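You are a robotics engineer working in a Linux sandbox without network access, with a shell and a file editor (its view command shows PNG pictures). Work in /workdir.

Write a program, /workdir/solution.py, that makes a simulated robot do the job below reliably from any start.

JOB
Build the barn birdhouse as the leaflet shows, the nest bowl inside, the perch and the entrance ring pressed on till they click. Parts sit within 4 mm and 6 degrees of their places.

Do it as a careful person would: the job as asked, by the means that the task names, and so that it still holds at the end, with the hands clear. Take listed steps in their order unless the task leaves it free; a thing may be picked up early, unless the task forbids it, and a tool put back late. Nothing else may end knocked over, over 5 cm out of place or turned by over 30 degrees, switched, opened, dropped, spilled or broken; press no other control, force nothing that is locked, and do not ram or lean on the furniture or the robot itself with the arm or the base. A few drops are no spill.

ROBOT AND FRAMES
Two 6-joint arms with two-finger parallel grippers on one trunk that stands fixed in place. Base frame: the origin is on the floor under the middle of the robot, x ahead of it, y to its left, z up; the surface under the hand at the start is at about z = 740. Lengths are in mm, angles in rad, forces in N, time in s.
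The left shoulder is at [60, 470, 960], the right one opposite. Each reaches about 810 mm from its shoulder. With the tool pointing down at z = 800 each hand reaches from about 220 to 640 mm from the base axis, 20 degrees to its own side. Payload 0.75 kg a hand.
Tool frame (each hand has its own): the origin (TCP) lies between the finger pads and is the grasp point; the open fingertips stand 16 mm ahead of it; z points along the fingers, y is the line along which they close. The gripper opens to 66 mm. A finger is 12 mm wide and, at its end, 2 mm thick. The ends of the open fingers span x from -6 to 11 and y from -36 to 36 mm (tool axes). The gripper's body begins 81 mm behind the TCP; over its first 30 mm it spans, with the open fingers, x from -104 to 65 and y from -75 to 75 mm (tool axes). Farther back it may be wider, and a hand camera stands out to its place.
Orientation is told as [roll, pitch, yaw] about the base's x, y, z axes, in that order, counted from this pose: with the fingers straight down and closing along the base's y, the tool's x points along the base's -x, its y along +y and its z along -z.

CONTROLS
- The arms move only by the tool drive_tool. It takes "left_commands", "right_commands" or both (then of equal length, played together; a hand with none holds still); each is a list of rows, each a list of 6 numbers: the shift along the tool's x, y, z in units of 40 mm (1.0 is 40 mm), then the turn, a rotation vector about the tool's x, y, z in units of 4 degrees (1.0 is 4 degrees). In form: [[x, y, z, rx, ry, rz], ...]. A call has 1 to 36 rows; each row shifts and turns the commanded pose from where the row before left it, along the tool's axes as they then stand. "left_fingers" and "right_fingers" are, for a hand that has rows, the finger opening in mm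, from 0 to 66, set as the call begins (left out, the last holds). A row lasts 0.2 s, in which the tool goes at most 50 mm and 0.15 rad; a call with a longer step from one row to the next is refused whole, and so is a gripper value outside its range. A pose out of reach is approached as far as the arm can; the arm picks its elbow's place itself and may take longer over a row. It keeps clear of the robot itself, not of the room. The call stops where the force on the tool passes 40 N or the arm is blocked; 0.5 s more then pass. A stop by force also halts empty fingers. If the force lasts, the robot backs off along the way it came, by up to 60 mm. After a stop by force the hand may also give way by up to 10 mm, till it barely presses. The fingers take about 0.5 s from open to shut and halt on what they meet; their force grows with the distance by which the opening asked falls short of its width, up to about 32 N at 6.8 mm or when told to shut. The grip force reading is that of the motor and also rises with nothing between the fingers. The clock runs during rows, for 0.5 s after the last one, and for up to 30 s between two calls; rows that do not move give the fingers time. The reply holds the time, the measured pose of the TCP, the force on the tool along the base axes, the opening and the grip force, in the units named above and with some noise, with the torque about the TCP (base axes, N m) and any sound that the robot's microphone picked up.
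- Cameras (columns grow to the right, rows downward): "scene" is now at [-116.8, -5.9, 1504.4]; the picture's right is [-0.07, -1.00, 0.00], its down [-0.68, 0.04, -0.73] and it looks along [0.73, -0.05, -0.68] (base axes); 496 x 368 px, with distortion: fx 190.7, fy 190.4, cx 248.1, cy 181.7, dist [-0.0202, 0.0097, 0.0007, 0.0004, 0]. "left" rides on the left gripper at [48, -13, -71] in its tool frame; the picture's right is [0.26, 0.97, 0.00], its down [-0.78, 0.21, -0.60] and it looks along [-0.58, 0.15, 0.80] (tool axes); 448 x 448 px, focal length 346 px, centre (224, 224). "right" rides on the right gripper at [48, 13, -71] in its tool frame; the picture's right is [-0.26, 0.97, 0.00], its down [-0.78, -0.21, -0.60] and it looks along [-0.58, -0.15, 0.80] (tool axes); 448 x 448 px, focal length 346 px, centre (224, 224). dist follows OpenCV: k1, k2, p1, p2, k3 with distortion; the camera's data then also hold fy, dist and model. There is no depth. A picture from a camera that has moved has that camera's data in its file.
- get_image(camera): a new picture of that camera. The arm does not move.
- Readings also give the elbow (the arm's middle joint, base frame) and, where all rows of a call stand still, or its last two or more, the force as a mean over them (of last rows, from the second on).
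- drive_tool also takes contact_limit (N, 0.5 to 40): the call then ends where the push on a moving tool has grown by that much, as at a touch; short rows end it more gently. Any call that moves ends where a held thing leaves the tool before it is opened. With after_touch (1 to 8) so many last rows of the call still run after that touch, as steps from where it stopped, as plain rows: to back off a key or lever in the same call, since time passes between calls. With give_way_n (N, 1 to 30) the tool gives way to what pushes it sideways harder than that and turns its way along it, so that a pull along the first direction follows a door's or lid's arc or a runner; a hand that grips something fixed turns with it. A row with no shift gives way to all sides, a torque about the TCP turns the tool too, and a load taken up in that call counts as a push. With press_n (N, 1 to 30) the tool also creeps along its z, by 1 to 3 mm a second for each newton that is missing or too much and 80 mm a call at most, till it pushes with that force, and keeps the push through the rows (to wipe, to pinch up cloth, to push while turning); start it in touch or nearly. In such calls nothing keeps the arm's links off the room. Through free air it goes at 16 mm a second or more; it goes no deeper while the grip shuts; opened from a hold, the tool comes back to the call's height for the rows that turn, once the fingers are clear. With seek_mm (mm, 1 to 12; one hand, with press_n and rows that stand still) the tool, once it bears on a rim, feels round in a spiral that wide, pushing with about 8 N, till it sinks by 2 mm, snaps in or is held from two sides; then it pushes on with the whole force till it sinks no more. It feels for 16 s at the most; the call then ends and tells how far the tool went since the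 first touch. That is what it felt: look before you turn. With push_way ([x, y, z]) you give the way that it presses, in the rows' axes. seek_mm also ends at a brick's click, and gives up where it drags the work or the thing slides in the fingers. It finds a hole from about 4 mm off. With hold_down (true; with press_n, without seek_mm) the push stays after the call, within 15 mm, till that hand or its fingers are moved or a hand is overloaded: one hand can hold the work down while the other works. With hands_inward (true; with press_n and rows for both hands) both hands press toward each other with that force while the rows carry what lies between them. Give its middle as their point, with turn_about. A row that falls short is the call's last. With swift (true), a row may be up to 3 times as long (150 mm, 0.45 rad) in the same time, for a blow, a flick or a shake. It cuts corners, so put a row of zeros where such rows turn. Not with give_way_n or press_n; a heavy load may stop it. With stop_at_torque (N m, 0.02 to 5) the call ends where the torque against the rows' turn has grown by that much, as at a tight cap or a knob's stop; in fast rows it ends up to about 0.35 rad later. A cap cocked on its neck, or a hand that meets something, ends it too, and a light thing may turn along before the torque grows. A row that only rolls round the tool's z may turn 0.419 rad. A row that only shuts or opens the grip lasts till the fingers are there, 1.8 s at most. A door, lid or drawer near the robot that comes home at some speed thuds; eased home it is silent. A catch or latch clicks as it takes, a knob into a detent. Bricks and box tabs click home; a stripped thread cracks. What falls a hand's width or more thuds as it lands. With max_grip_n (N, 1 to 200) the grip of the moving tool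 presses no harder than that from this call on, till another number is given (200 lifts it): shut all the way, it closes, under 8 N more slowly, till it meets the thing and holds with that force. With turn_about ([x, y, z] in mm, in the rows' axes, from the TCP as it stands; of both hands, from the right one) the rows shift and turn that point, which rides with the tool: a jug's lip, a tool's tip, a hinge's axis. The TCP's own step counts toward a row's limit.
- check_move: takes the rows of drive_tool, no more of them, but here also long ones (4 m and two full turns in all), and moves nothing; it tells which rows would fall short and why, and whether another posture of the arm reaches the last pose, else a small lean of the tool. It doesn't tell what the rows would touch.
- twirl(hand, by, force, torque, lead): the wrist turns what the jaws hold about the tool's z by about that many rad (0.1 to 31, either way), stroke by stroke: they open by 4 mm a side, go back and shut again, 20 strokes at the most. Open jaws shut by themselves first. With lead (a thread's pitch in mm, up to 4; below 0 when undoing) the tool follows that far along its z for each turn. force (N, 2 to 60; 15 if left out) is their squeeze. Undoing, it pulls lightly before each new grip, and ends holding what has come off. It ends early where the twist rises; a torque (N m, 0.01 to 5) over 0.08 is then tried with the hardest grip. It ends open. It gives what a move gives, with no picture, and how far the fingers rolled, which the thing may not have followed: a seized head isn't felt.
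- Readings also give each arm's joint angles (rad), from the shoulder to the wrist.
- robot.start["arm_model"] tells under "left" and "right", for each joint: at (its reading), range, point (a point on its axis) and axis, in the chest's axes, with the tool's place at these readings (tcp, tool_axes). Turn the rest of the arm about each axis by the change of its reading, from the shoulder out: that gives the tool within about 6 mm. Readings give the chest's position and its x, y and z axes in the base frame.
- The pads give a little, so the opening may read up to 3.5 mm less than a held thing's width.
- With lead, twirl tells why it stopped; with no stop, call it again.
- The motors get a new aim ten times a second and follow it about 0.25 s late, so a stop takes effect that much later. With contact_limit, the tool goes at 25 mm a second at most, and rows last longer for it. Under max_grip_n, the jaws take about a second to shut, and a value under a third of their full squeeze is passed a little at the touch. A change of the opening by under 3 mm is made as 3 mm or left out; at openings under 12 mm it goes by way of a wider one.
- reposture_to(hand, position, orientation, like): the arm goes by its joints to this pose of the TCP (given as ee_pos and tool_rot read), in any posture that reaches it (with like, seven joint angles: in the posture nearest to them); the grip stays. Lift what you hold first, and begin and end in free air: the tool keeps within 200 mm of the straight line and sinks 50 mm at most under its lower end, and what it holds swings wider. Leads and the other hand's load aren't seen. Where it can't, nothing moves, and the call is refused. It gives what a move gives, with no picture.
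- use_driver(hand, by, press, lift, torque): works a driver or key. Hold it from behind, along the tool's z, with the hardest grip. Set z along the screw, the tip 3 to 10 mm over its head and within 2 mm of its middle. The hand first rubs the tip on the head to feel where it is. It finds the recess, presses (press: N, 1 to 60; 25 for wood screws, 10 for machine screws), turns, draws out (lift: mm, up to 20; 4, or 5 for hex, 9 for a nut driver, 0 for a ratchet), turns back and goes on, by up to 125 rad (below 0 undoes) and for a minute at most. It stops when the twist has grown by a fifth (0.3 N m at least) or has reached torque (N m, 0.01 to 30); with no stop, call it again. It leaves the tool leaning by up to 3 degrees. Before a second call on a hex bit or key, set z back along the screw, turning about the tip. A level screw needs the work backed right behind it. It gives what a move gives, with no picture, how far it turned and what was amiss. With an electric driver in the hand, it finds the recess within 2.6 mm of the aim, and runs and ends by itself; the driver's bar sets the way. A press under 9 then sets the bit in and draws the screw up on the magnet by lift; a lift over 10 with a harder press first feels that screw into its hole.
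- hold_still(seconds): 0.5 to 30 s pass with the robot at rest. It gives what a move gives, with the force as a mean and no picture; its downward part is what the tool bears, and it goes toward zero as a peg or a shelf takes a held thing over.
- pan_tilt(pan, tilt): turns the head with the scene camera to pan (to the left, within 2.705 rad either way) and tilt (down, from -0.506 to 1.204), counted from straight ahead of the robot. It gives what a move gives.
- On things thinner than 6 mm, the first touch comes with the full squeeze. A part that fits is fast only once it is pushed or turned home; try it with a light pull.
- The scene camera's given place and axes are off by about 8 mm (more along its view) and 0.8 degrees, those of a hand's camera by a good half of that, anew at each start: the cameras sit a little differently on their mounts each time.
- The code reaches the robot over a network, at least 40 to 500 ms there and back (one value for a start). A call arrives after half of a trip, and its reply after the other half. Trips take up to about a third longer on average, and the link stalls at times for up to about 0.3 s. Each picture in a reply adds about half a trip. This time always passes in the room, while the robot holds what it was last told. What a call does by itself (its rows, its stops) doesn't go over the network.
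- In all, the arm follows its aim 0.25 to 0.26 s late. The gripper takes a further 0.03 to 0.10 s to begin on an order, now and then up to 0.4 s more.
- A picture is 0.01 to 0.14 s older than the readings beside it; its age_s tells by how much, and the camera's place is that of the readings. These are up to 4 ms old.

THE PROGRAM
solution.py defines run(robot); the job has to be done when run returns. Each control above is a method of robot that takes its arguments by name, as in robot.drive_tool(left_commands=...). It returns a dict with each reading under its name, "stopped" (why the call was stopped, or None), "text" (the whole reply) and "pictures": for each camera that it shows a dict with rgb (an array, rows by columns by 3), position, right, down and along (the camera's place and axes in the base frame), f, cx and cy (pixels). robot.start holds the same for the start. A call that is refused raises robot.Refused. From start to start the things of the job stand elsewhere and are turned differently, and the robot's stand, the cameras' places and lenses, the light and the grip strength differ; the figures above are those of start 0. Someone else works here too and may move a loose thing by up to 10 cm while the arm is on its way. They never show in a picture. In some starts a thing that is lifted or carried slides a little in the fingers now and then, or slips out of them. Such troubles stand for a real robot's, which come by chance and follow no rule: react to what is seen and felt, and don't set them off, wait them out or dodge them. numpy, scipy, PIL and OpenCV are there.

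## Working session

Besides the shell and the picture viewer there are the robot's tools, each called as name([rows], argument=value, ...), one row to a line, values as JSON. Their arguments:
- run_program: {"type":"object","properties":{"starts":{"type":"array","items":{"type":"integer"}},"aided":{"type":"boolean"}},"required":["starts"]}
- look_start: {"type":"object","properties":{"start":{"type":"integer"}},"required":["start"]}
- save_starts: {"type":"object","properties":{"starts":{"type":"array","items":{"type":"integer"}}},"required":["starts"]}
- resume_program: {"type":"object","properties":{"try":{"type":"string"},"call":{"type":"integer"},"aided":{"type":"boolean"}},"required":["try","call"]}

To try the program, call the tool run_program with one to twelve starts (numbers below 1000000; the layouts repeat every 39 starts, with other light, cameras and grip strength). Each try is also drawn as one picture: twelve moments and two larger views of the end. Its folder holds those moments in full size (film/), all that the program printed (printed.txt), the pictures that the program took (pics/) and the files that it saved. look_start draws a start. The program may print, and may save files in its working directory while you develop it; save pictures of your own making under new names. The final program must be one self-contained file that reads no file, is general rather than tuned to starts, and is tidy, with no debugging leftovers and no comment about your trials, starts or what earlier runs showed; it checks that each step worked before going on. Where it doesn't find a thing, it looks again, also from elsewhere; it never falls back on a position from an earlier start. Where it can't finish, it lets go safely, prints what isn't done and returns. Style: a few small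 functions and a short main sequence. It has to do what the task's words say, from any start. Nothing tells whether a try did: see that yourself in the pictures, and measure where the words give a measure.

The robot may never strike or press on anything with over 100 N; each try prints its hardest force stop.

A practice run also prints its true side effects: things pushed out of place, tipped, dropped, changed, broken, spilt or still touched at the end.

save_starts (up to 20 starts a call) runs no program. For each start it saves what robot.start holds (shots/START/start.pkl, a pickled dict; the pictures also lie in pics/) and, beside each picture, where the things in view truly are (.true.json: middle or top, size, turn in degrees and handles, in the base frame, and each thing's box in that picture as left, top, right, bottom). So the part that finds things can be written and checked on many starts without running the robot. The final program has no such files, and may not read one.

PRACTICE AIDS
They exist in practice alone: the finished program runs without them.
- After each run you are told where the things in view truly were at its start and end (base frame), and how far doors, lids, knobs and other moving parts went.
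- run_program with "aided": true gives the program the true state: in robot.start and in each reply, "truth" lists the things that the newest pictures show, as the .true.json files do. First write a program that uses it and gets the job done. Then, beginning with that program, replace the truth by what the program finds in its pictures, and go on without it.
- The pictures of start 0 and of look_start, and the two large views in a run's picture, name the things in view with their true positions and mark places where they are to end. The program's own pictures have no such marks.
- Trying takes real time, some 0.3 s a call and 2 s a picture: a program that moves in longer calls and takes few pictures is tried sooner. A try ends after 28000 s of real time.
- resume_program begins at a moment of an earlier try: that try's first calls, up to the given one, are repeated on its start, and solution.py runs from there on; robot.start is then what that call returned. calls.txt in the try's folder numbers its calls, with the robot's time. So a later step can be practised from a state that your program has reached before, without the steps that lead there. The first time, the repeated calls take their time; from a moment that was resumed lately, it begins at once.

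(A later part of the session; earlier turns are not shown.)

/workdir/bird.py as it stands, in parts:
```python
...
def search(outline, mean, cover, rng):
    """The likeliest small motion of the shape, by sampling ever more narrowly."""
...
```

View /workdir/v/a.png

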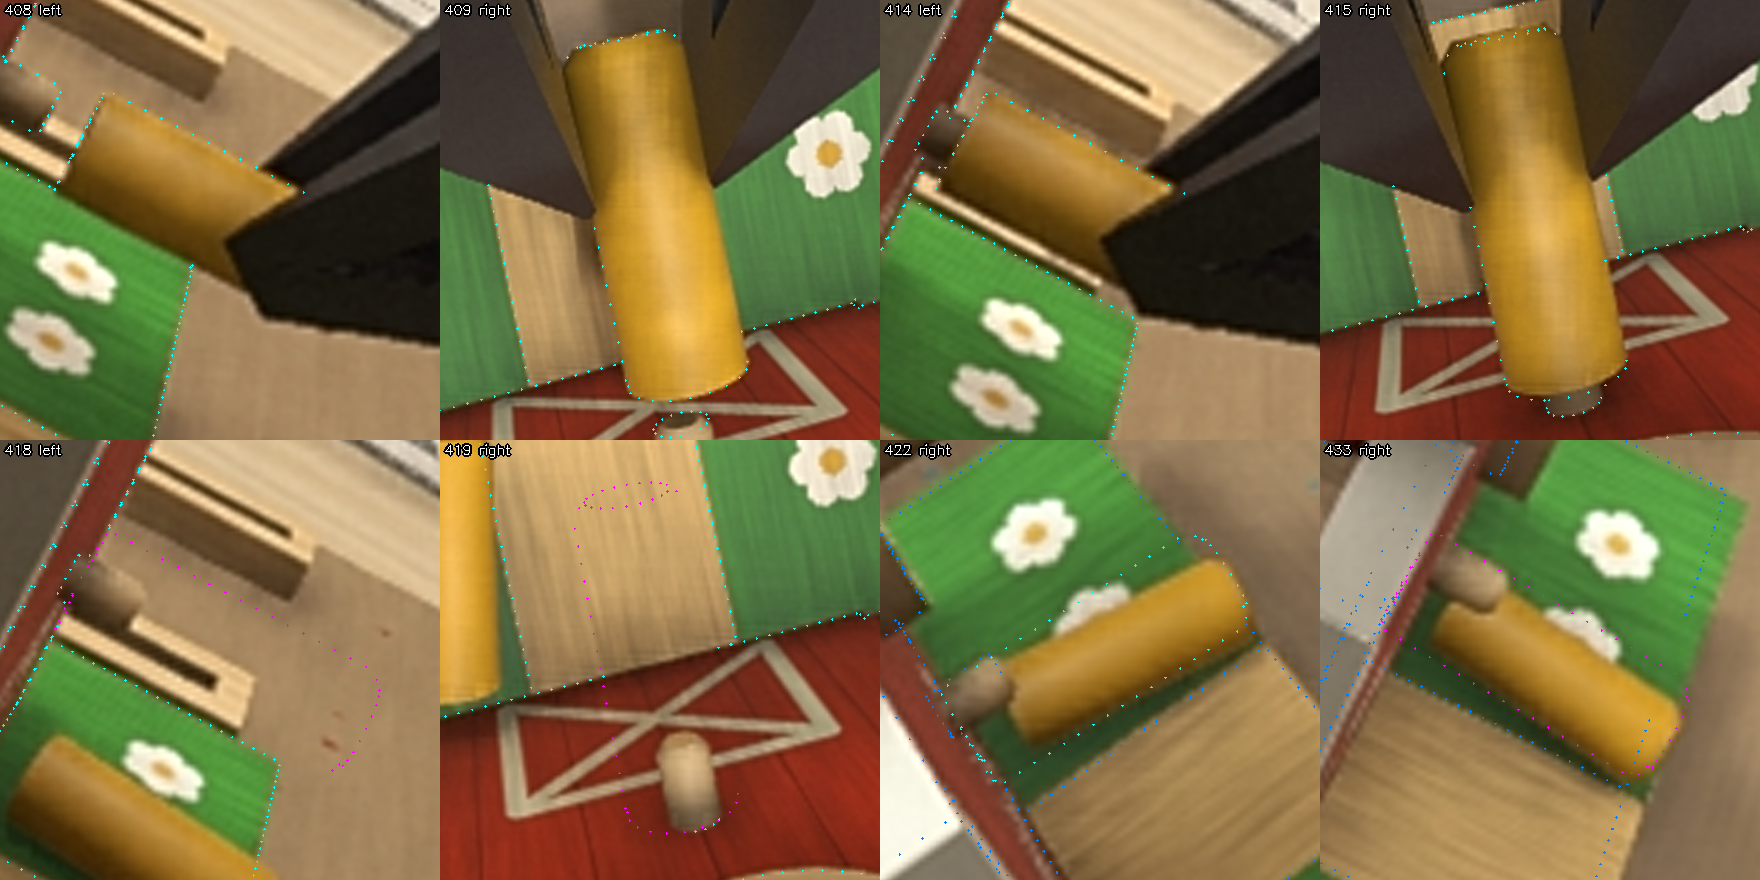

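```bash
cd /workdir && awk '$1>=411 && $1<=423' runs/038_start231/moves.txt | cut -c1-140; cat src/s6_arm.py
```

```text
411 943.1 drive_tool right 5 [355.1 -95.2 826. ] F [-2. -4. -1.] w 11.4 q [0.7, 0.659, 1.717, 1.025, 0.601, 1.349]
412 945.0 drive_tool right 5 [355.6 -94.4 827. ] F [-3. -4. -1.] w 11.4 q [0.701, 0.659, 1.711, 1.014, 0.604, 1.363]
413 947.2 drive_tool right 7 [355.4 -89.2 828. ] F [-1. -2. -0.] w 11.4 q [0.715, 0.659, 1.709, 1.025, 0.582, 1.359]
416 950.5 drive_tool right 4 [358.  -89.5 828.4] F [-1. -0. -1.] w 28.6 q [0.713, 0.659, 1.708, 1.028, 0.575, 1.343]
417 952.9 drive_tool right 8 [ 363.6 -117.4  866. ] F [ 6.  6. -4.] w 28.6 q [0.651, 0.537, 1.756, 0.938, 0.641, 1.392]
420 960.4 drive_tool left 25 [ 257.6  416.5 1065. ] F [ 5. -2.  2.] w 66.0 q [-0.235, -0.469, 1.95, -0.031, 1.437, -0.007]
421 964.7 drive_tool right 17 [275.4 -72.4 932.7] F [-3. -6.  0.] w 65.5 q [1.147, 0.377, 1.629, -0.23, 0.806, 1.437]
423 973.3 drive_tool right 35 [339.6 -64.5 923.4] F [-1. -2.  3.] w 65.5 q [0.987, 0.668, 1.164, -0.05, 1.244, -2.262]

# ---------------------------------------------------------------- moving an arm

PARK = {"left": np.array([-.25, -.45, 1.95, 0, 1.45, 0]), "right": np.array([.25, -.45, 1.95, 0, 1.45, 0])}
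DRAG = np.array([2.5, 16.8, 6.6, 2.3, 3.6, 2.6]) / 1000
LADEN = np.array([0, -.03, -.005, 0, 0, 0])
ROW_UNITS = np.repeat([40, np.radians(4)], 3)
OPEN = 66
GRIPPING, WEIGHTS = shift(PAD) @ spin(X, 180), np.array([1, 1, .3, 18, 18, 18])


def read_pose(reply, hand):
    turn = Rotation.from_euler("xyz", reply[hand + "_tool_rot"]).as_matrix()
    return pose(turn @ DOWN, reply[hand + "_ee_pos"])


def rows_between(first, second, mm):
    """Joint rows from the first posture (left out) to the second, about mm apart."""
    count = 1 + int(np.abs((second - first) * LEVERS.clip(300)).max() / mm)
    return np.linspace(first, second, count + 1)[1:]


def route(room, start, goal, opening, load=None, margin=22):
    """Postures joined by straight joint moves that keep clear of everything, the wider the better."""
    ends = np.minimum(room.clearance([start, goal], opening, load) - 2, margin)

    def toll(first, second):
        rows, total = rows_between(first, second, 18), 0
        need = [end + .1 * norm((rows - joints) * LEVERS, axis=1) for end, joints in zip(ends, (start, goal))]
        need = np.minimum(np.minimum(*need), margin)
        for k in range(min(3, len(rows)))[::-1]:
            clear = room.clearance(rows[k::3], opening, load)
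            if (clear < need[k::3]).any():
                return np.inf
            total += (np.maximum(22 - clear, 0) ** 2).sum() * .2
        return total

    def raised(joints):
        tool = forward(room.hand, joints)
        ways = [Z * 60, Z * 140, Z * 50 - tool[:3, 2] * 50, Z * 110 - tool[:3, 2] * 90, -tool[:3, 2] * 70]
        ways += [Z * 25 + way * 35 for way in (X, -X, Y, -Y)] * bool(room.clearance(joints, opening, load) < 12)
        return [*backward(room.hand, [shift(way) @ tool for way in ways]), joints - [0, .15, 0, 0, 0, 0],
                joints - [0, .4, -.15, 0, 0, 0]]

    rng = np.random.default_rng(0)
    vias = raised(start) + raised(goal) + [PARK[room.hand]]
    vias += [start + (goal - start) * rng.uniform(0, 1, 6) + rng.normal([0, -.3, .1, 0, 0, 0], .25) for _ in range(30)]
    vias = [via for via in vias if leeway(via) > 0 and room.clearance(via, opening, load)[0] > 8]
    nodes = np.array([start, goal] + vias)
    length = norm((nodes[:, None] - nodes) * LEVERS, axis=2) + 40
    queue, done = [(0, 0, [0], True)], set()
    while queue:
        bound, cost, way, checked = heapq.heappop(queue)
        if way[-1] in done or bound == np.inf:
            continue
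        if not checked:
            extra = toll(*nodes[way[-2:]])
            heapq.heappush(queue, (bound + extra, cost + extra, way, True))
        elif way[-1] == 1:
            return nodes[way]
        else:
            done.add(way[-1])
            for node, total in enumerate(cost + length[way[-1]]):
                heapq.heappush(queue, (total + length[node, 1] - 40, total, way + [node], False))
    if margin > 8:
        return route(room, start, goal, opening, load, margin - 8)
    raise Trouble(f"the {room.hand} arm finds no free way")


class Arm:
    """Drives one arm in true joint angles, making up for the friction in its soft joints."""

    def __init__(self, robot, world, hand):
        self.robot, self.world, self.hand = robot, world, hand
        self.sag, self.drag, self.sense = np.array([0, -.004, -.001, 0, 0, 0]), DRAG, np.zeros(6)
        self.command, self.load, self.heard = read_pose(robot.start, hand), None, ""
        self.note(robot.start)
        self.aim = self.joints()

    def joints(self):
        return self.world.joints(self.hand)

    def tool(self):
        return forward(self.hand, self.joints())

    def note(self, reply):
        for hand in HANDS:
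            self.world.read[hand] = backward(hand, read_pose(reply, hand))
            self.world.opening[hand] = reply[hand + "_gripper_width"]
        self.reply = reply

    def send(self, commands, fingers=None):
        """Plays rows of commanded joint angles."""
        zero = self.joints() - self.world.read[self.hand]
        poses, rows = [self.command], []
        for target in forward(self.hand, np.atleast_2d(commands) - zero):
            mm, degrees = gap(poses[-1], target)
            for left in range(1 + int(max(mm / 46, degrees / 8.2)), 0, -1):
                rows.append(np.rint(to_twist(inv(poses[-1]) @ target) / left / ROW_UNITS * 400) / 400)
                poses.append(poses[-1] @ to_pose(rows[-1] * ROW_UNITS))
        grip = {} if fingers is None else {self.hand + "_fingers": float(fingers)}
        for first in range(0, len(rows), 36):
            chunk = np.array(rows[first:first + 36]).tolist()
            self.note(self.robot.drive_tool(**{self.hand + "_commands": chunk}, **grip))
            self.heard += str(self.reply.get("heard", ""))
            self.command = poses[first + len(chunk)]
            if self.reply["stopped"]:
                self.command, self.aim = read_pose(self.reply, self.hand), self.joints()
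                self.sense = np.zeros(6)
                raise Trouble(f"the {self.hand} arm was stopped")
            if "out of reach" in self.reply["text"]:
                self.command, self.aim = read_pose(self.reply, self.hand), self.joints()
                raise Trouble(f"the {self.hand} arm fell short")

    def lead(self, joints):
        """The command that takes the joints on to these angles, across their dead bands."""
        moving = np.abs(joints - self.aim) * LEVERS > .2
        self.sense, self.aim = np.where(moving, [np.sign(joints - self.aim), joints], [self.sense, self.aim])
        return joints + self.sag + self.sense * self.drag

    def learn(self, goal):
        """Corrects sag and drag by where the joints came to rest after a free move."""
        short = np.clip(goal - self.joints(), -.02, .02)
        self.sag = self.sag + short * [.35, .6, .4, .35, .35, .3]
        self.drag = np.clip(self.drag + np.clip(short * self.sense, -.004, .004) * .1, DRAG * .4, DRAG * 1.7)

    def follow(self, rows, fingers=None, free=True):
        """Plays rows of joint angles. A move in touch goes on from the last aim, a free one from where the arm is."""
        if free:
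            self.aim, self.sense = self.joints(), np.zeros(6)
        commands = [self.lead(joints) for joints in rows]
        self.send(commands + commands[-1:], fingers)
        if free:
            self.learn(rows[-1])

    def supple(self, tools, tip, weights, resting=True):
        """Joint rows for tool poses with the sticky shoulder at rest or easing in; the others keep the tip on its way."""
        rows = backward(self.hand, tools)
        easing = (self.aim[1] - rows[0, 1]) * np.maximum(1 - np.arange(len(rows)) / 7, 0)
        slope = weights[:, None] * (adjoint(inv(tools[-1] @ tip)) @ screws(self.hand, rows[-1]))
        way = np.insert(-np.linalg.lstsq(np.delete(slope, 1, 1), slope[:, 1], rcond=None)[0], 1, 1)
        give = .04 / np.abs(way).max()
        return rows + np.outer(np.clip(self.joints()[1] - rows[:, 1] if resting else easing, -give, give), way)

    def settle(self, tool, within, tip=GRIPPING, weights=WEIGHTS):
        """Runs up to a pose along the tip's axis, again and again till the tip (in the tool's frame) is in place."""
        def miss(joints):
            return to_twist(inv(tool @ tip) @ forward(self.hand, joints) @ tip)
        tools = np.array([tool @ tip @ shift(0, 0, back) @ inv(tip) for back in (4, 4, 2, 0)])
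        for turn, limit in enumerate(within * np.linspace(1, 1.8, 7)):
            rows = self.supple(tools, tip, weights)
            resting = norm(miss(rows[-1]) * weights) < limit * .6 and abs(rows[-1, 1] - self.joints()[1]) < .0003
            self.follow(rows if resting else backward(self.hand, tools[-1:]))
            log('      settle', int(resting), miss(self.joints()) * [1, 1, 1, 57, 57, 57], round(1000 * (self.joints() - backward(self.hand, tool))[1], 1))
            left = miss(self.joints())
            if norm(left * weights) < limit * (resting or within > .7) or turn and norm(left[:3]) > 7:
                return

    def line(self, tool, mm):
        distance, degrees = gap(self.tool(), tool)
        count = 1 + int(max(distance, degrees * 3) / mm)
        rows = backward(self.hand, [between(self.tool(), tool, (k + 1) / count) for k in range(count)])
        if leeway(rows).min() < -.07 or np.abs(np.diff(np.r_[[self.joints()], rows], axis=0)).max() > .6:
            raise Trouble(f"the {self.hand} arm can't go straight there")
        return rows

    def glide(self, tool, mm=10, fingers=None, free=True):
        self.follow(self.line(tool, mm), fingers, free)

    def haul(self, way):
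        """Draws what the hand grips along a way, leading the soft arm by as much as it takes."""
        start, lead = self.tool(), np.zeros(3)
        for _ in range(9):
            miss = start[:3, 3] + way - self.tool()[:3, 3]
            log('      haul', miss, lead, self.reply[self.hand + '_ft_force'])
            if miss @ unit(way) < 4:
                return
            leads = np.linspace(lead, lead + unit(miss) * min(norm(miss), 16), 6)[1:]
            self.follow(backward(self.hand, [shift(lead) @ start for lead in leads]), free=False)
            lead = leads[-1]

    def carried(self):
        return carry(self.world.pose(self.load, self.hand), HULLS[self.load]) if self.load else None

    def travel(self, goal, fingers=None):
        """Goes round everything to a posture, slowly where it passes close and after a stop by force."""
        if leeway(goal) < -.06:
            raise Trouble(f"the {self.hand} arm does not reach that far")
        bulk = max(self.world.opening[self.hand], fingers or 0), self.carried()
        for pace in np.array([1, .5, .3]) * {None: 19, "floor": 10}.get(self.load, 14):
            room = Room(self.world, self.hand, [self.load])
            way = route(room, self.joints(), goal, *bulk)
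            rows = np.vstack([rows_between(a, b, pace * np.clip(min(a[2], b[2]), .4, 1)) for a, b in zip(way, way[1:])])
            rows = rows[(room.clearance(rows, *bulk) < 22) | (np.arange(len(rows))[::-1] % 2 == 0)]
            braking = [rows[-2] * (1 - share) + rows[-1] * share for share in (.65, .9, 1)] if len(rows) > 1 else rows
            with contextlib.suppress(Trouble):
                return self.follow(np.vstack([rows[:-1], braking]), fingers)
            if self.load and self.world.opening[self.hand] < 3:
                raise Lost(self.load)
        raise Trouble(f"the {self.hand} arm is held up")

    def park(self):
        if norm((self.joints() - PARK[self.hand]) * LEVERS) > 40:
            self.travel(PARK[self.hand])

    def grip(self, opening):
        """Sets the fingers, again if that is stopped. Gives the width that they reach."""
        self.heard = ""
        for _ in range(3):
            self.aim, self.sense = self.joints(), np.zeros(6)
            with contextlib.suppress(Trouble):
                self.send([self.aim + self.sag] * 4, opening)
                break
        return self.world.opening[self.hand]

    def let_go(self, opening):
        self.sag, self.load = self.unladen if self.load else self.sag, None
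        self.grip(opening)
        self.glide(self.tool() @ shift(0, 0, -BACK_OFF), 7)


HULLS = {name: shape.hull() for name, shape in SHAPES.items() if name != "board"}
```

```bash
cd /workdir && cat src/s7_eyes.py; cat > pd.py <<'E'
import glob,re,sys
for f in sorted(glob.glob('runs/03[0-9]_*/log.txt')):
    L=open(f).read().split('\n')
    i=[k for k,l in enumerate(L) if 'plan perch' in l]
    j=[k for k,l in enumerate(L) if 'pinching' in l]
    if not i or not j: continue
    seg=[l for l in L[i[0]:j[0]] if re.search(r'\] (sight|slide) ',l)]
    print(f[5:17],' | '.join(l.split('] ')[1].split()[0][:2]+' '+l.split()[-1] for l in seg[-6:]))
E
python pd.py
```

```text
# ---------------------------------------------------------------- looking and finding

def rests(lift, step, span, lying=EYE):
    return [shift(0, 0, lift) @ spin(Z, yaw) @ lying for yaw in range(0, span, step)]


# For things that lie about: their paint, the area it shows (mm2) and the ways they may rest.
LOOSE = {
    "board": ("red", (5000, 90000), [EYE]),
    "floor": ("green", (2500, 45000), rests(26, 15, 360)),
    "bowl": ("brown", (500, 5000), rests(0, 1, 1)),
    "ring": ("white", (300, 2600), rests(6, 1, 1)),
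    "perch": ("yellow", (130, 900), rests(6.5, 15, 360, spin(Y, 90))),
    "beam": ("white", (700, 7500), rests(4, 10, 180) + rests(7, 10, 360, spin(Y, 90))),
    "cupola": ("white", (300, 2600), rests(0, 15, 90)),
    "hat": ("teal", (400, 3000), rests(0, 15, 180)),
}
LEANING = [spin(X, 90)] + [spin(X, tilt) @ spin(Y, roll) for tilt in (68, 40) for roll in range(0, 360, 45)]
ONE_FACE = [rest for lying in LEANING for rest in rests(12, 18, 360, lying @ shift(0, 0, -40))]
EITHER_FACE = ONE_FACE + [rest @ spin(Z, 180) for rest in ONE_FACE]
# The same for things that may have fallen.
FALLEN = {
    **dict.fromkeys(("far wall", "near wall", "flower gable"), ("red", (1200, 24000), ONE_FACE)),
    **dict.fromkeys(("first panel", "second panel"), ("navy", (2000, 20000), ONE_FACE)),
    "front gable": ("red", (1200, 24000), EITHER_FACE),
    "vane": ("yellow", (200, 2000), EITHER_FACE),
    **{name: (*LOOSE[name][:2], [rest for tilt in tilts for rest in rests(15, 15, 360, spin(X, tilt))])
       for name, tilts in {"bowl": (0, 79, 180), "cupola": (0, 90), "hat": (0, 110, 180)}.items()},
}
STOCK = joined({name: RACKED[name] for name in RACKED if "wall" in name or "gable" in name})
REACH = np.repeat([1, 60], 3)


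class Eyes:
    """Takes pictures and keeps the world up to date with them."""

    def __init__(self, robot, world):
        self.robot, self.world, self.traits = robot, world, FALLEN | LOOSE
        self.cast = {camera: np.zeros(3) for camera in (*HANDS, "scene")}
        self.mount = {}
        for hand in HANDS:
            self.mount[hand] = inv(read_pose(robot.start, hand)) @ Picture(robot.start["pictures"][hand], 0).told
            world.put(hand + " eye", hand, self.mount[hand], spread(4.5, .45))

    def take(self, camera):
        world = self.world
        self.picture = Picture(self.robot.get_image(camera=camera)["pictures"][camera], self.cast[camera])
        self.eye = camera + " eye"
        if camera in HANDS:
            world.read[camera] = backward(camera, self.picture.told @ inv(self.mount[camera]))
        else:
            world.put(self.eye, None, self.picture.told, spread(7, .8))
        bare = self.backdrop(None)[1].astype(int) == PAINT["board"]
        if bare.sum() > 8000:
            self.cast[camera] += (np.median(self.picture.tint[bare], 0) - MEAN[PAINT["board"]]) * [.15, .4, .4]

    def backdrop(self, without):
        """Rendering of everything known but one thing."""
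        world, view = self.world, inv(self.world.pose(self.eye))
        names = [name for name in world.known() + list(HANDS) if name != without]
        near, paints = self.picture.render([(world.shape(name), view @ world.pose(name)) for name in names])
        for hand in HANDS:
            centres, radii = spheres(hand, world.joints(hand)[None], 0)
            for centre, radius in zip(carry(view, centres[0]), radii * .9):
                if radius > 0 and centre[2] > radius * 1.5:
                    place = tuple(self.picture.project(centre).astype(int).tolist())
                    cv2.circle(near, place, int(radius * self.picture.focal / centre[2]), 1 / centre[2], -1)
        return near, paints

    def fit(self, name, backdrop, shape=None, slack=0, start=np.zeros(6)):
        return Fit(self.picture, shape or self.world.shape(name), self.world.pose(name, self.eye),
                   self.world.doubt(name, self.eye) + slack, backdrop, start)

    def measure(self, name, far=True):
        """Refines a thing's pose on the last picture, if need be allowing for a far slip. False if it isn't there."""
        backdrop, slack, trials = self.backdrop(name), self.world.slack(name), []
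        sizes, ways = np.linalg.eigh(slack * np.outer(REACH, REACH))
        starts = [ways[:, k] * sizes[k] ** .5 * share / REACH for k in (-1, -2) for share in (4, -4)]
        tries = [(0, .3, np.zeros(6)), (2.5, .44, np.zeros(6))] + [(6, .51, start) for start in [np.zeros(6), *starts]]
        for scale, least, start in tries[:None if far else 1]:
            fit = self.fit(name, backdrop, slack=slack * scale ** 2, start=start)
            sound = fit.count >= (50 if scale else 20) and fit.fill > (.3 if scale else .15) and fit.surprise < 7
            trials.append(((fit.quality - least) * sound, -len(trials), fit, scale))
            if max(trials)[0] > (.17 if len(trials) < 3 else .06) or trials[0][2].count < 12:
                break
        margin, _, fit, scale = max(trials)
        self.last, self.scale = fit, _
        if margin > 0:
            self.world.loosen(name, slack * scale ** 2)
            self.world.fuse(name, self.eye, fit)
        return margin > 0

    def brightness(self, name, points):
        """How bright the last picture is at the darker of these points of a thing."""
        pixels = self.picture.project(carry(self.world.pose(name, self.eye), points))
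        return np.percentile(sample(self.picture.tint, pixels[None])[..., 0], 25)

    def in_view(self, name):
        centre = carry(self.world.pose(name, self.eye), SHAPES[name].boxes[0].mean(0))
        return 30 < centre[2] < 480 and self.picture.inside(self.picture.project(centre), 0)

    def measure_all(self, names):
        return [name for name in names if name != "board" and self.in_view(name) and self.measure(name, far=False)]

    def ground(self, pixel, z):
        camera = self.world.pose(self.eye)
        ray = camera[:3, :3] @ self.picture.rays(pixel)
        return camera[:3, 3] + ray * (z - camera[2, 3]) / min(ray[2], -.05)

    def blobs(self, name, backdrop):
        """Patches of a thing's paint that nothing known accounts for."""
        paint, (least, most), _ = self.traits[name]
        taken = cv2.dilate(np.uint8(backdrop[1] >= PAINT["white" if name in RACKED else "wood"]), np.ones((5, 5))) > 0
        mask = np.uint8((self.picture.classes == PAINT[paint]) & ~taken)
        mask = cv2.morphologyEx(mask, cv2.MORPH_OPEN, np.ones((2, 2)))
        merged = cv2.dilate(mask, np.ones((13, 13) if name in ("board", "floor", *RACKED) else (3, 3)))
        count, labels = cv2.connectedComponents(merged)
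        found, furniture = [], self.world.obstacles(HULLS, ground=False)
        for blob in [(labels == k) & (mask > 0) for k in range(1, count) if (labels == k).sum() > 25]:
            place = self.ground(np.argwhere(blob).mean(0)[::-1], BOARD + 15)
            area = blob.sum() * (carry(inv(self.world.pose(self.eye)), place)[2] / self.picture.focal) ** 2
            if least < area < most and 190 < place[0] < 800 and -720 < place[1] < 560 and distances(place, furniture) > 0:
                found.append((area, place, blob))
        return sorted(found, key=lambda item: -item[0])[:5]

    def overlay(self, name, shape, frame, blob, backdrop):
        """Slides a resting shape under a blob. Gives how well the two agree, and the pose."""
        view, middle, agree = inv(self.world.pose(self.eye)), np.argwhere(blob).mean(0)[::-1], 0
        for _ in range(2):
            near, paints = self.picture.render([(shape, view @ frame)], backdrop)
            shown = (paints.astype(int) == PAINT[self.traits[name][0]]) & (near > backdrop[0])
            shown &= (paints % 1 < .25) | (self.traits[name][0] != "white")
            if not shown.any():
                return 0, frame
            centre = np.argwhere(shown).mean(0)[::-1]
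            frame = shift(self.ground(middle, BOARD + 15) - self.ground(centre, BOARD + 15)) @ frame
            shown = np.roll(shown, np.rint(middle - centre).astype(int), (1, 0))
            agree = (shown & blob).sum() / (shown | blob).sum()
        return agree, frame

    def rest(self, name, frame, mm, degrees):
        """Notes a thing as lying on the board, on the table, or tilted over the board's edge or a rack."""
        sink, tilt, ground = .4, .3, "board" if name == "floor" else None
        if name not in ("board", "floor"):
            hull = carry(inv(self.world.pose("board")) @ frame, HULLS[name])
            beyond = (np.abs(hull[:, :2]) - [170, 400]).max(1)
            drop = 6 if beyond.min() > 4 else 2 if beyond.max() > -4 else 0
            frame = shift(0, 0, -drop - hull[:, 2].min()) @ frame
            sink, tilt, ground = (2.5, 8, None) if drop == 2 else (.7, .7, None if drop else "board")
        if name in RACKED:
            frame, sink, tilt = shift(0, 0, 3) @ frame, 7, 8
        turn = adjoint(inv(frame) @ shift(carry(frame, SHAPES[name].boxes[0].mean(0) * (name in RACKED))))
        cover = turn @ spread((mm, mm, sink), (tilt, tilt, degrees)) @ turn.T
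        self.world.put(name, ground, inv(self.world.pose(ground)) @ frame, cover)

    def guesses(self, name, shape, backdrop):
        """Resting poses under the patches of a thing's paint, each with how well it covers its patch."""
        for _, place, blob in self.blobs(name, backdrop):
            if name in ("board", "floor") or not (blob[[1, -2]].any() or blob[:, [1, -2]].any()):
                middle = shift(place[:2] - (name == "board") * np.array([80, 250]), BOARD)
                laid = [self.overlay(name, shape, middle @ rest, blob, backdrop) for rest in self.traits[name][2]]
                laid.sort(key=lambda item: -item[0])
                yield from [item for item in laid[:6] if item[0] > max(.3, laid[0][0] * .6)]

    def spot(self, name):
        """Searches the whole of the last picture for a loose thing. One that isn't found keeps its last place."""
        world = self.world
        former = world.pose(name) if name in world.parent else None
        mounted = {part: world.base[part] for part, holder in world.parent.items() if holder == name}
        shape = STOCK if name == "board" else joined({name: EYE, **mounted})
        world.forget(name)
        backdrop, trials = self.backdrop(name), []
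        guesses = list(self.guesses(name, shape, backdrop))
        if name == "floor" and mounted:
            guesses += [(1, shift(x, y, 0) @ former) for x, y in itertools.product((0, -40, 40), repeat=2)]
        if name in RACKED:
            guesses += [(1, world.pose("board") @ RACKED[name])]
        if name == "beam":
            guesses += [(agree, frame @ shift(Y * y)) for agree, frame in guesses[:4] for y in (-40, 40)]
        for agree, frame in guesses:
            self.rest(name, frame, 15 if name in ("board", "floor") else 6, 2 if name == "board" else 8)
            fit = self.fit(name, backdrop, shape)
            alone = self.picture.render([(shape, fit.frame)])[0]
            whole = self.picture.inside(self.picture.project(carry(fit.frame, shape.edges[:, 0])), 0).mean()
            whole *= (alone > backdrop[0]).sum() / ((alone > 0).sum() + 1)
            sure = min(1, fit.count / 40, whole / .8, fit.fill / .5)
            trials.append((fit.quality * sure + agree * .15, fit, frame))
            world.forget(name)
        score, fit, frame = max(trials, key=lambda trial: trial[0], default=(0, None, None))
        log('spot score', name, round(score, 2))
        found = score > (.62 if self.traits[name][0] == "white" else .5)
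        if found:
            self.rest(name, frame, 25, 12)
            world.fuse(name, self.eye, fit)
        elif former is not None:
            self.rest(name, former, 8, 4)
        return found

    def glimpses(self, name):
        """Places on the last picture where a thing that isn't found may be."""
        return [(name, place) for _, place, _ in self.blobs(name, self.backdrop(name))[:2]]
030_start111 si -5.6 | sl 2.7 | si 2.2 | sl 6.7 | si 6.9 | si 6.8
030_start78/ si -5.0 | sl 2.1 | si 2.0 | sl 6.7 | si 6.3 | si 6.5
030_start80/ si -3.6 | sl 2.3 | si 1.6 | sl 7.3 | si 7.3 | si 6.7
030_start83/ si 0 | sl 2.2 | si 2.3 | sl 7.1 | si 6.1 | si 6.4
030_start84/ si -3.0 | sl 3.4 | si 0.6 | sl 3.0 | si 6.1 | si 6.1
030_start86/ si 0 | sl 2.7 | si -0.1 | sl 3.4 | si 5.5 | si 5.9
030_start88/ si -4.1 | sl 1.5 | si 1.4 | sl 6.8 | si 6.5 | si 6.2
030_start92/ si -4.4 | sl 2.8 | si 2.9 | sl 7.6 | si 7.1 | si 6.0
030_start98/ si -5.6 | sl 2.7 | si 2.6 | sl 6.6 | si 6.5 | si 6.7
030_start99/ si -6.3 | sl 2.9 | si 2.9 | sl 7.7 | si 7.4 | si 6.7
032_start125 si -5.1 | sl 4.6 | si 4.1 | sl 7.4 | si 7.0 | si 6.7
032_start126 si -6.8 | sl 3.9 | si 3.4 | sl 8.0 | si 7.6 | si 6.7
032_start130 si -3.9 | sl 2.9 | si 2.6 | sl 7.8 | si 7.5 | si 6.5
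032_start131 si -4.5 | sl 3.2 | si 2.6 | sl 7.2 | si 6.9 | si 6.5
032_start132 si -6.7 | sl 4.1 | si 3.8 | sl 7.4 | si 7.1 | si 6.7
032_start136 si -7.3 | sl 3.1 | si 2.8 | sl 6.2 | si 5.9 | si 5.8
032_start138 si 0 | sl 3.1 | si 3.4 | sl 7.4 | si 7.4 | si 6.7
032_start139 si -0.5 | sl 2.9 | si 4.7 | sl 7.1 | si 7.0 | si 6.7
032_start146 si -5.1 | sl 2.7 | si -0.7 | sl 3.9 | si 6.1 | si 6.5
032_start149 si 0 | sl 1.2 | si -0.1 | sl 4.6 | si 6.1 | si 6.3
032_start153 si -6.2 | sl 3.4 | si 3.3 | sl 7.7 | si 7.5 | si 6.6
032_start155 si -7.3 | sl 3.5 | si 2.5 | sl 6.8 | si 6.6 | si 6.6
033_start163 si -6.9 | sl 3.0 | si 2.6 | sl 7.0 | si 6.3 | si 6.5
033_start167 si -5.2 | sl 2.2 | si 2.0 | sl 6.7 | si 6.4 | si 6.5
033_start172 si -4.9 | sl 3.8 | si 3.3 | sl 6.7 | si 6.6 | si 6.5
033_start173 si -3.5 | sl 3.7 | si 3.5 | sl 6.5 | si 6.5 | si 6.5
033_start179 si -5.3 | sl 3.1 | si 3.1 | sl 7.5 | si 7.4 | si 6.1
033_start180 si -4.9 | sl 2.8 | si 2.6 | sl 7.5 | si 7.5 | si 5.9
033_start182 si -3.6 | sl 3.5 | si 2.8 | sl 7.8 | si 7.4 | si 6.5
033_start183 si -6.7 | sl 2.7 | si 2.4 | sl 6.3 | si 5.6 | si 5.7
033_start187 si -7.5 | sl 3.0 | si 2.9 | sl 7.4 | si 7.1 | si 6.9
033_start188 si -4.3 | sl 4.2 | si 3.5 | sl 7.5 | si 7.5 | si 6.7
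033_start190 si -5.2 | sl 3.5 | si 3.1 | sl 7.4 | si 7.2 | si 6.5
033_start191 si -5.9 | sl 3.7 | si 3.7 | sl 7.4 | si 7.4 | si 6.7
036_start195 si -7.9 | sl 2.6 | si 2.2 | sl 7.1 | si 6.6 | si 6.8
036_start196 si -5.2 | sl 2.6 | si 2.6 | sl 7.4 | si 6.9 | si 6.7
036_start197 si -4.8 | sl 4.1 | si 3.8 | sl 7.9 | si 7.3 | si 6.9
036_start198 si -4.6 | sl 3.7 | si 3.2 | sl 6.5 | si 6.9 | si 6.7
036_start200 si -5.0 | sl 2.0 | si 1.6 | sl 6.7 | si 6.1 | si 6.0
036_start201 si -4.1 | sl 3.9 | si 3.3 | sl 7.2 | si 6.6 | si 6.7
036_start205 si -5.2 | sl 2.8 | si 2.3 | sl 6.7 | si 6.5 | si 6.7
036_start207 si -4.3 | sl 3.7 | si 3.5 | sl 7.1 | si 7.3 | si 6.7
036_start211 si -7.1 | sl 2.7 | si 2.1 | sl 7.0 | si 6.8 | si 6.6
036_start213 si -5.2 | sl 3.9 | si 3.8 | sl 7.3 | si 7.3 | si 6.6
036_start215 si -4.5 | sl 3.2 | si 2.5 | sl 6.9 | si 6.7 | si 6.9
036_start220 si -5.4 | sl 1.9 | si 0.3 | sl 5.2 | si 6.0 | si 6.1
037_start203 si -5.5 | sl 3.0 | si 3.3 | sl 6.3 | si 5.8 | si 6.1
037_start204 si -5.8 | sl 3.1 | si 3.1 | sl 7.4 | si 6.9 | si 6.7
037_start209 si -4.3 | sl 3.0 | si 2.3 | sl 0 | si 7.0 | si 6.5
037_start216 si -5.7 | sl 2.3 | si 1.8 | sl 6.4 | si 7.7 | si 6.7
037_start217 si -7.8 | sl 2.0 | si 1.7 | sl 7.1 | si 7.3 | si 6.4
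037_start223 si -7.0 | sl 3.2 | si 2.8 | sl 7.6 | si 6.8 | si 6.7
037_start224 si -4.8 | sl 3.4 | si 3.1 | sl 7.0 | si 7.0 | si 6.7
037_start225 si -7.9 | sl 3.4 | si 2.9 | sl 8.0 | si 7.4 | si 6.8
037_start227 si -5.4 | sl 3.9 | si 4.1 | sl 7.6 | si 7.5 | si 6.5
037_start228 si -0.5 | sl 3.1 | si 4.8 | sl 7.1 | si 7.4 | si 6.6
037_start233 si -5.3 | sl 0.9 | si 1.9 | sl 7.1 | si 6.8 | si 6.3
038_start196 si -3.8 | sl 4.1 | si 3.6 | sl 7.4 | si 7.5 | si 6.7
038_start205 si -7.0 | sl 3.5 | si 3.0 | sl 6.3 | si 6.0 | si 6.1
038_start228 si -4.4 | sl 2.6 | si 2.2 | sl 6.8 | si 6.9 | si 6.7
038_start231 sl 1.6 | si 0.2 | si -4.7 | sl 3.7 | si 5.5 | si 6.9
```

```bash
cd /workdir && cat src/s8_plan.py; grep -n "PAINT\b" src/s2_shapes.py src/s3_vision.py | head; sed -n 1,25p src/s2_shapes.py
```

```text
# ---------------------------------------------------------------- grasps, places and plans

BACK_OFF, RACK_OPENING, MEETING = 45, 46, (340, 0, 1100)
LEANS = (-55, -45, -35, -20, 0, 10, 20, 30, 38, 45)


def holds(points, leans=LEANS, yaws=(0,), liked=20, base=EYE):
    """Tool poses in a part's frame that close along its y and lean about it, with a cost for each."""
    return [(base @ spin(Z, yaw) @ pose(DOWN, point) @ spin(Y, lean) @ shift(-PAD), abs(lean - liked) / 15 + .7 * k)
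            for yaw in yaws for k, point in enumerate(points) for lean in leans]


class Part:
    """How a part is held, and where and how it goes in. Place and mouth are in the floor's frame.

    Spare grasps serve only to move the part about on the board."""

    def __init__(self, width, grasps, alike, place=EYE, mouth=EYE, depth=0, half=(0, 0), play=24, lift=32, spare=()):
        self.width, self.opening, self.lift = width, min(width + play, OPEN), lift
        self.grasps, self.costs = map(np.array, zip(*grasps, *spare))
        self.spare = np.arange(len(self.grasps)) >= len(grasps)
        self.alike = np.array([spin(Z, yaw) for yaw in range(0, 360, alike)])
        self.place, self.mouth, self.depth, self.half = place, mouth, depth, np.array(half)


def wall_part(x):
    grasps = holds([(5, 0, 86), (25, 0, 86)], range(10, 71, 10), liked=40)
    return Part(8, grasps, 180, shift(x, 0, 0) @ spin(Z, 90), shift(x, 0, 0), TAB, (4, 28))


def gable_part(y, alike):
    grasps = holds([(29, 0, 104), (42, 0, 96)], range(10, 81, 10), range(0, alike, 180), 45)
    return Part(8, grasps, alike, shift(0, y, 0), shift(0, y, 0), TAB, (36, 4), play=30)


def on_slope(side, along, out):
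    x, z = EAVE + along * UPHILL + out * OUTWARD
    return shift(side * x, 0, z) @ spin(Y, side * SLOPE)


def panel_part(side):
    grasps = holds([(69, 0, 14), (69, 0, 0)], range(30, 91, 10), liked=55)
    place = on_slope(side, 20.65, 4) @ spin(Y, -side * 90) @ spin(Z, 90)
    return Part(8, grasps, 180, place, on_slope(side, 24.85, 11), 11, (8, 58))


def lying_plate(width, narrows, play, leans=(-45, -32, -18, 0, 18, 32, 45), top=4.5):
    """How a plate that lies on either face is held: across a narrow place, along the x of that place's frame."""
    bases = [narrow @ spin(X, face) @ CROSSWISE for narrow in narrows for face in (90, -90)]
    return Part(width, [hold for base in bases for hold in holds([(0, 0, top)], leans, (0, 180), 0, base)], 360, play=play, lift=45)


def on_front(out, z):
    return shift(0, -58 - out, z) @ UPRIGHT


def on_ridge(z, yaw=0):
    return shift(0, 0, NOTCH + z) @ spin(Z, yaw)


CROSSWISE = spin(Z, 90)
PARTS = {
    "floor": Part(29, holds([(0, -33.3, -2), (0, 33.3, -2)], LEANS[2:-1], range(0, 360, 90), 10), 360, play=8, lift=42),
    "bowl": Part(52, holds([(0, 0, 24)]) + holds([(0, 0, 28)], (-60, -55, 35), liked=0), 10, shift(0, 0, -14), EYE, 14, (21, 21)),
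    "far wall": wall_part(54), "near wall": wall_part(-54),
    "flower gable": gable_part(54, 180), "front gable": gable_part(-54, 360),
    "perch": Part(13, holds([(8, 0, 2.5)], (30, 38), (0,), 38, spin(Y, -90))
                  + holds([(-8, 0, 2.5)], (-55, -48), (180,), 0, spin(Y, -90)), 15,
                  on_front(18, PEG), on_front(8.8, PEG), 8.8, (3, 3),
                  play=16, spare=holds([(x, 0, 2.5) for x in (0, 10, -10)], LEANS[2:], (0, 180), 10, spin(Y, -90))),
    "ring": Part(48, holds([(0, 0, 2.5)], liked=0), 15, on_front(6, HOLE), on_front(6, HOLE), 6, (17, 17)),
    "beam": Part(13, holds([(x, 0, 15) for x in (0, 25, -25, 50, -50)], base=CROSSWISE), 180,
                 on_ridge(0), on_ridge(11), 11, (7, 58),
                 spare=holds([(2.5, 0, 33)], (35, 45, 55), liked=0) + holds([(2.5, 0, 34.5)], (68, 80, 90), liked=0)),
    "first panel": panel_part(1), "second panel": panel_part(-1),
    "cupola": Part(28, holds([(0, 0, 17)]), 90, on_ridge(24), on_ridge(35), 11, (5, 5)),
    "hat": Part(26, holds([(0, 0, 18.5)], yaws=(0, 90)), 180, on_ridge(52), on_ridge(59), 7, (5, 5)),
    "vane": Part(49, holds([(0, 1, 31)], base=CROSSWISE) + holds([(0, -1, 31)], base=inv(CROSSWISE)), 360,
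                 on_ridge(75.5, 180), on_ridge(75.5), 12.7, (6, 3)),
}
# How parts that have toppled are held, to be passed on to the other hand.
TOPPLED = {
    **dict.fromkeys(("far wall", "near wall"), lying_plate(56, [shift(0, 0, -9.5)], 10)),
    **dict.fromkeys(("flower gable", "front gable"), lying_plate(16, [on_slope(side, 24.85, 9) for side in (1, -1)], 16)),
    **dict.fromkeys(("first panel", "second panel"), lying_plate(17, [shift(x, 0, 4.2) for x in (67.5, -67.5)], 6, (-18, 0, 18))),
    "vane": lying_plate(12, [shift(0, 0, -8.5)], 18, top=5),
    "bowl": Part(43, holds([(0, 0, 5)], range(75, 286, 15), liked=180), 15),
    "cupola": Part(28, holds([(0, 0, 5)], range(75, 286, 15), liked=180), 90),
    "hat": Part(38, holds([(0, 0, 2)], range(75, 286, 15), liked=180), 90),
}
GABLES = ["flower gable", "front gable"]
ROOF = ["beam", "first panel", "second panel", "cupola", "hat", "vane"]
HOSTS = {"perch": GABLES[1:], "ring": GABLES[1:], "beam": GABLES, "first panel": GABLES, "second panel": GABLES,
         "cupola": ["beam"], "hat": ["cupola"], "vane": ["hat"]}
# For the parts that click: how the fingers lie for the squeeze, how far they stay back from its middle,
# their opening, and their width at the click.
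PINCHES = {"perch": (holds([(0, 0, 0)], (5,), (180,), 5, shift(0, -73, PEG)), 5.5, OPEN, 43),
           "ring": (holds([(0, 0, 0)], range(-50, -19, 5), (0,), -40, shift(0, -61, HOLE)), 21, 42, 19)}
RING_HOLD = unit((-.24, .34, .91))


def pinching(world, name, hand):
    """The tool's pose on the floor for squeezing a part home against the front gable."""
    (grasps, short, opening, _), options = PINCHES[name], []
    room = Room(world, hand, [name] + GABLES[1:] * (name == "perch"))
    for grasp, cost in grasps:
        grasp = grasp @ shift(0, 0, -short)
        tool = world.pose("floor") @ grasp
        joints = backward(hand, [tool @ shift(0, 0, -back) for back in range(0, 61, 10)])
        value = min(leeway(joints).min() * 60, room.clearance(joints, opening).min() * 2, 3)
        options += [(value - cost - 2 * world.tried(tool), len(options), grasp)] * int(value > -4)
    if not options:
        raise Trouble(f"there is no room to press the {name} on")
    log('pinching', max(options)[:2])
    return max(options)[2]


def ease(world, name, frame, way=Z * 30, rough=False, part=None, rivals=PARK):
    """How much room (mm) there is to hold a part at a pose, by hand, like pose and grasp; negative if none."""
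    part, values = part or PARTS[name], []
    tools = (frame @ part.alike)[:, None] @ part.grasps
    for hand in HANDS:
        joints = backward(hand, np.stack([tools, tools @ shift(0, 0, -BACK_OFF), shift(way) @ tools], 2))
        value = np.minimum(leeway(joints).min(2) * 80, 12)
        if not rough and (value > 0).any():
            room = Room(world, hand, [name], rivals[OTHER[hand]])
            clear = room.clearance(joints[value > 0].reshape(-1, 6), part.opening, nimble=3)
            value[value > 0] = np.minimum(value[value > 0], clear.reshape(-1, 3).min(1))
        value[world.tried(tools)] = -1
        awkward = (joints[:, :, 0, [3, 5]] ** 2).sum(-1) / 30 + np.maximum(1.1 - joints[..., 2].min(2), 0)
        if name == "floor":
            value = np.minimum(value, np.maximum(75 - 60 * joints[:, :, 0, 1], 4))
        values.append(value / (1 + awkward))
    return np.array(values)


def ease_at_place(world, name, site):
    """The ease of putting a part in. The ring is held so that the other hand gets at it."""
    part = PARTS[name]
    way = (site @ part.mouth)[:3, 2] * (part.depth + 15)
    askew = ((part.place @ part.alike)[:, None] @ part.grasps)[..., :3, 0] @ RING_HOLD < .98
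    return np.where(part.spare | askew & (name == "ring"), -20, ease(world, name, site @ part.place, way))


class Move:
    """The easiest hand and grasp for carrying a part, from the ease at both ends."""

    def __init__(self, part, picking, placing):
        self.part, value = part, np.minimum(picking.max(1), placing.max(1))
        side, grasp = np.unravel_index((value - part.costs + 20 * (value > 1) + 10 * (value > 2.5)).argmax(), value.shape)
        like = part.alike[picking[side, :, grasp].argmax()]
        self.ease, self.hand, self.grasp = value[side, grasp], HANDS[side], like @ part.grasps[grasp]
        self.turn = part.alike[placing[side, :, grasp].argmax()] @ inv(like)


def foreseen(world, name, site):
    """The world as it should be when a part's turn comes."""
    future = copy.deepcopy(world)
    for earlier in itertools.takewhile(lambda other: other != name, PARTS):
        future.put(earlier, None, site @ PARTS[earlier].place, 0)
    return future


def mounting(world, name, site):
    future = foreseen(world, name, site)
    return Move(PARTS[name], ease(future, name, future.pose(name)), ease_at_place(future, name, site))


def raising(world, name):
    picking = ease(world, name, world.pose(name), part=TOPPLED[name])
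    return Move(TOPPLED[name], picking, picking)


def passing(world, name, site):
    """The posture in which the holding hand offers a part, and the other hand's move that takes it to its place."""
    giver, options = world.parent[name], []
    held, placing = world.pose(name, giver), ease_at_place(foreseen(world, name, site), name, site)
    placing[HANDS.index(giver)] = -20
    tools = shift(MEETING) @ VIEWS[::7] @ shift(-carry(held, SHAPES[name].boxes[0].mean(0)))
    rows = backward(giver, np.stack([tools, tools @ shift(0, 0, -BACK_OFF)], 1))
    rows = rows[(leeway(rows).min(1) > .1) & (Room(world, giver, [name]).clearance(rows[:, 0], OPEN) > 25), 0]
    for joints in sorted(rows, key=lambda joints: norm((joints - world.joints(giver)) * LEVERS)):
        picking = ease(world, name, forward(giver, joints) @ held, Z * 0, rivals=PARK | {giver: joints})
        move = Move(PARTS[name], picking - 4, placing)
        options.append((move.ease, -len(options), joints, move))
        if move.ease > 5.5:
            break
    if not options or max(options)[0] < -3:
        raise Trouble(f"the {name} can't be passed on")
    log('passing', len(options), max(options)[:3])
    return max(options)[2:]


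def crowded(world, name, rest, stands, margin):
    """Whether anything is within the margin round a part that rests on the board at each of these stands."""
    flat = carry(rest, HULLS[name])
    spans = zip(flat.min(0)[:2] - margin + 8, flat.max(0)[:2] + margin - 8)
    grid = level(list(itertools.product(*[np.linspace(a, b, 2 + int((b - a) / 16)) for a, b in spans])), 9)
    points = grid @ stands[:, :3, :3].transpose(0, 2, 1) + stands[:, None, :3, 3]
    return distances(points, world.obstacles([name], ground=False)).min(1) < 8


def resting_places(world, name, rest, site, margin):
    """Free poses on the board for a loose part."""
    spots = np.array([shift(x, y, 0) for x in range(-140, 141, 20) for y in range(-375, 376, 25)])
    yaws = np.array([spin(Z, yaw) for yaw in range(0, 1 if name in ("bowl", "ring") else 360, 30)])
    stands = (spots[:, None] @ yaws).reshape(-1, 4, 4)
    corners = np.array(list(itertools.product(*carry(rest, SHAPES[name].boxes[0]).T)))
    corners = corners @ stands[:, :3, :3].transpose(0, 2, 1) + stands[:, None, :3, 3]
    stands = world.pose("board") @ stands[(np.abs(corners[..., :2]) < [190 if name == "floor" else 162, 392]).all((1, 2))]
    if name == "floor":
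        return stands[~crowded(world, name, rest, stands, 10)] @ rest
    stands = stands[~crowded(world, name, rest, stands, margin)]
    return stands[~crowded(foreseen(world, name, site), name, rest, stands, margin)] @ rest


def relays(world, name, rest, site, goal, margin):
    """Moves to resting places, each with the lesser of its own ease and that of going on to the goal."""
    source, future = world.pose(name), foreseen(world, name, site)
    picking, near, ranked = ease(world, name, source), site if name == "floor" else source, []
    places = resting_places(world, name, rest, site, margin)
    for frame in sorted(places, key=lambda frame: np.dot(gap(frame, near), (1, .5)))[:900]:
        there = ease(world, name, frame, rough=True).max(1)
        first, second = np.minimum(picking.max(1), there).max(), np.minimum(there, goal.max(1)).max()
        if first > 1:
            ranked.append((-min(first, second, 8), len(ranked), frame))
    for _, rank, frame in sorted(ranked)[:60]:
        move = Move(PARTS[name], picking, ease(world, name, frame))
        if move.ease > 1:
            value = min(move.ease, Move(PARTS[name], ease(future, name, frame), goal).ease)
            yield value, -rank, move, frame @ move.turn
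            if value > 6:
                return


def relay(world, name, site):
    """A move to a resting place from which a part gets on more easily. Gives the move and the pose, or None."""
    goal = ease_at_place(foreseen(world, name, site), name, site)
    for margin in (40, 16):
        options = list(relays(world, name, LOOSE[name][2][0], site, goal, margin))
        if options and max(options)[0] > 2.5 or name == "floor":
            break
    if not options and name == "beam":
        by_peg = np.where(PARTS[name].spare & (PARTS[name].costs < 4), 12, -20) + 0 * goal
        options = list(relays(world, name, shift(0, 0, 7) @ spin(Y, 90), site, by_peg, 16))
    return max(options)[2:] if options else None


def skid(world, hand, load):
    """Joint rows that slide the gripped floor over the board till the shoulder has the strength to lift it."""
    tool, room, options = world.pose(hand), Room(world, hand, ["floor"]), []
    for angle, steps in itertools.product(range(0, 360, 15), range(1, 18)):
        rows = backward(hand, [shift(spin(Z, angle)[:3, 0] * 10 * k + Z * 8) @ tool for k in range(steps)])
        options.append((max(rows[-1, 1] - 1.06, 0) * 200 + steps, len(options), rows))
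    least = min(room.clearance(options[0][2], 29, load)[0] - .5, 6)
    return next(rows for *_, rows in sorted(options) if room.clearance(rows, 29, load).min() > least)


def handle(world, racks, way):
    """The hand and the tool's pose on the board for sliding it along a way by one of these racks, or None."""
    options = []
    for rack, hand in itertools.product(racks, HANDS):
        base, end = shift(RACKED[rack][:2, 3], 0) @ CROSSWISE, RACKS[rack][1] / 2 - 12
        grasps, costs = map(np.array, zip(*holds([(0, 0, 10), (end, 0, 10)], LEANS[4:], (0, 180), 20, base)))
        tools, room = world.pose("board") @ grasps, Room(world, hand, rival=PARK[OTHER[hand]])
        joints = backward(hand, np.stack([tools, shift(way + unit(way) * 18) @ tools, tools @ shift(0, 0, -BACK_OFF)], 1))
        for grasp, cost, rows in zip(grasps, costs, joints):
            clear = room.clearance(rows[::2], RACK_OPENING).min()
            options.append((min(leeway(rows).min() * 40, clear * 4, 14) - cost, len(options), hand, grasp))
    log('handle', max(options)[:3])
    return max(options)[2:] if max(options)[0] > 0 else None


VIEWS = np.array([spin(Z, azimuth) @ spin(Y, 90 + elevation) @ spin(Z, roll) for azimuth in range(0, 360, 15)
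                  for elevation in (12, 25, 38, 50, 62, 75) for roll in range(0, 360, 30)])


def nudging(world, hand, gable):
    """The tool's pose on the floor with the tips of its shut fingers on the outside of an upright gable."""
    inward = -unit(PARTS[gable].place[:3, 3])
    turns = VIEWS[VIEWS[:, :3, 2] @ inward > .65]
    tips = np.vstack([finger_section(0, side, 16) for side in (-1, 1)])
    foremost = tips[(inward @ turns[:, :3, :3] @ tips.T).argmax(1)]
    tools = shift(Z * 96 - X * 38 - inward * 58) @ turns @ np.array([shift(-tip) for tip in foremost])
    joints = backward(hand, world.pose("floor") @ np.stack([shift(-back * inward) @ tools for back in (0, 14, 40)], 1))
    clear = Room(world, hand).clearance(joints[:, 1], 0, nimble=3)
    value = np.minimum(np.minimum(leeway(joints).min(1) * 80, clear - 14), 12)
    if value.max() < 0:
        raise Trouble(f"there is no room to touch the {gable}")
    log('nudging', value.max())
    return tools[(value + tools[:, :3, 2] @ inward * 8 - np.abs(joints[:, 0, [3, 5]]).sum(1)).argmax()], inward


def vantages(world, hand, point, distance, wish, unlike=(), ignore=()):
    """Postures with a free view of a point, best first: along the wished direction, and unlike earlier ones."""
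    reaches = [shift(point) @ VIEWS @ shift(0, 0, -distance * scale) for scale in (1, 1.3)]
    cameras = np.vstack(reaches) @ spin(X, -11)
    joints = backward(hand, cameras @ inv(world.pose(hand + " eye", hand)))
    cost = norm(unit(point - cameras[:, :3, 3]) - unit(wish), axis=1) * norm(wish) * 1500
    cost += norm((joints - world.joints(hand)) * LEVERS, axis=1) * .4 + np.repeat([0, 250], len(VIEWS))
    if len(unlike):
        cost -= norm((joints[:, None] - unlike) * [1.5, 1.5, 1.5, 1, 1.5, .6], axis=2).min(1) * 500
    room, sight = Room(world, hand), Room(world, hand, ignore)
    for k in sorted(np.flatnonzero(leeway(joints) > .06), key=cost.__getitem__):
        ray = point + np.outer(np.linspace(25, distance * .8, 20), unit(cameras[k, :3, 3] - point))
        if sight.free(ray).min() > 4 and room.clearance(joints[k], OPEN)[0] > 28:
            yield joints[k]
src/s3_vision.py:23:PAINT = {name: i for i, name in enumerate(PAINTS)}
src/s3_vision.py:25:PLAIN = np.array([PAINT[paint] for paint in "any board table white green teal yellow navy lining".split()]
src/s3_vision.py:26:                 + [PAINT[paint] + .5 for paint in "wood red teal yellow brown black".split()])
src/s3_vision.py:90:                near[window][front], paints[window][front] = value[front], PAINT[paint] + dim

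# ---------------------------------------------------------------- the kit's shapes

UPRIGHT = spin(X, 90)
SLOPE = 30
EAVE = np.array([58, 105.4])
UPHILL = np.array([-np.cos(np.radians(SLOPE)), np.sin(np.radians(SLOPE))])
OUTWARD = np.array([UPHILL[1], -UPHILL[0]])
NOTCH, HOLE, PEG, TAB = 123.5, 88.3, 46.3, 12.6


def rect(width, height, x=0, y=0):
    return np.array([[-1, -1], [1, -1], [1, 1], [-1, 1]]) * [width / 2, height / 2] + [x, y]


def circle(radius, x=0, y=0, corners=28):
    angle = np.arange(corners) * 2 * np.pi / corners
    return np.c_[x + radius * np.cos(angle), y + radius * np.sin(angle)]


def mirrored(half):
    return np.vstack([half, (np.array(half) * [-1, 1])[::-1]])


def level(outline, z):
```

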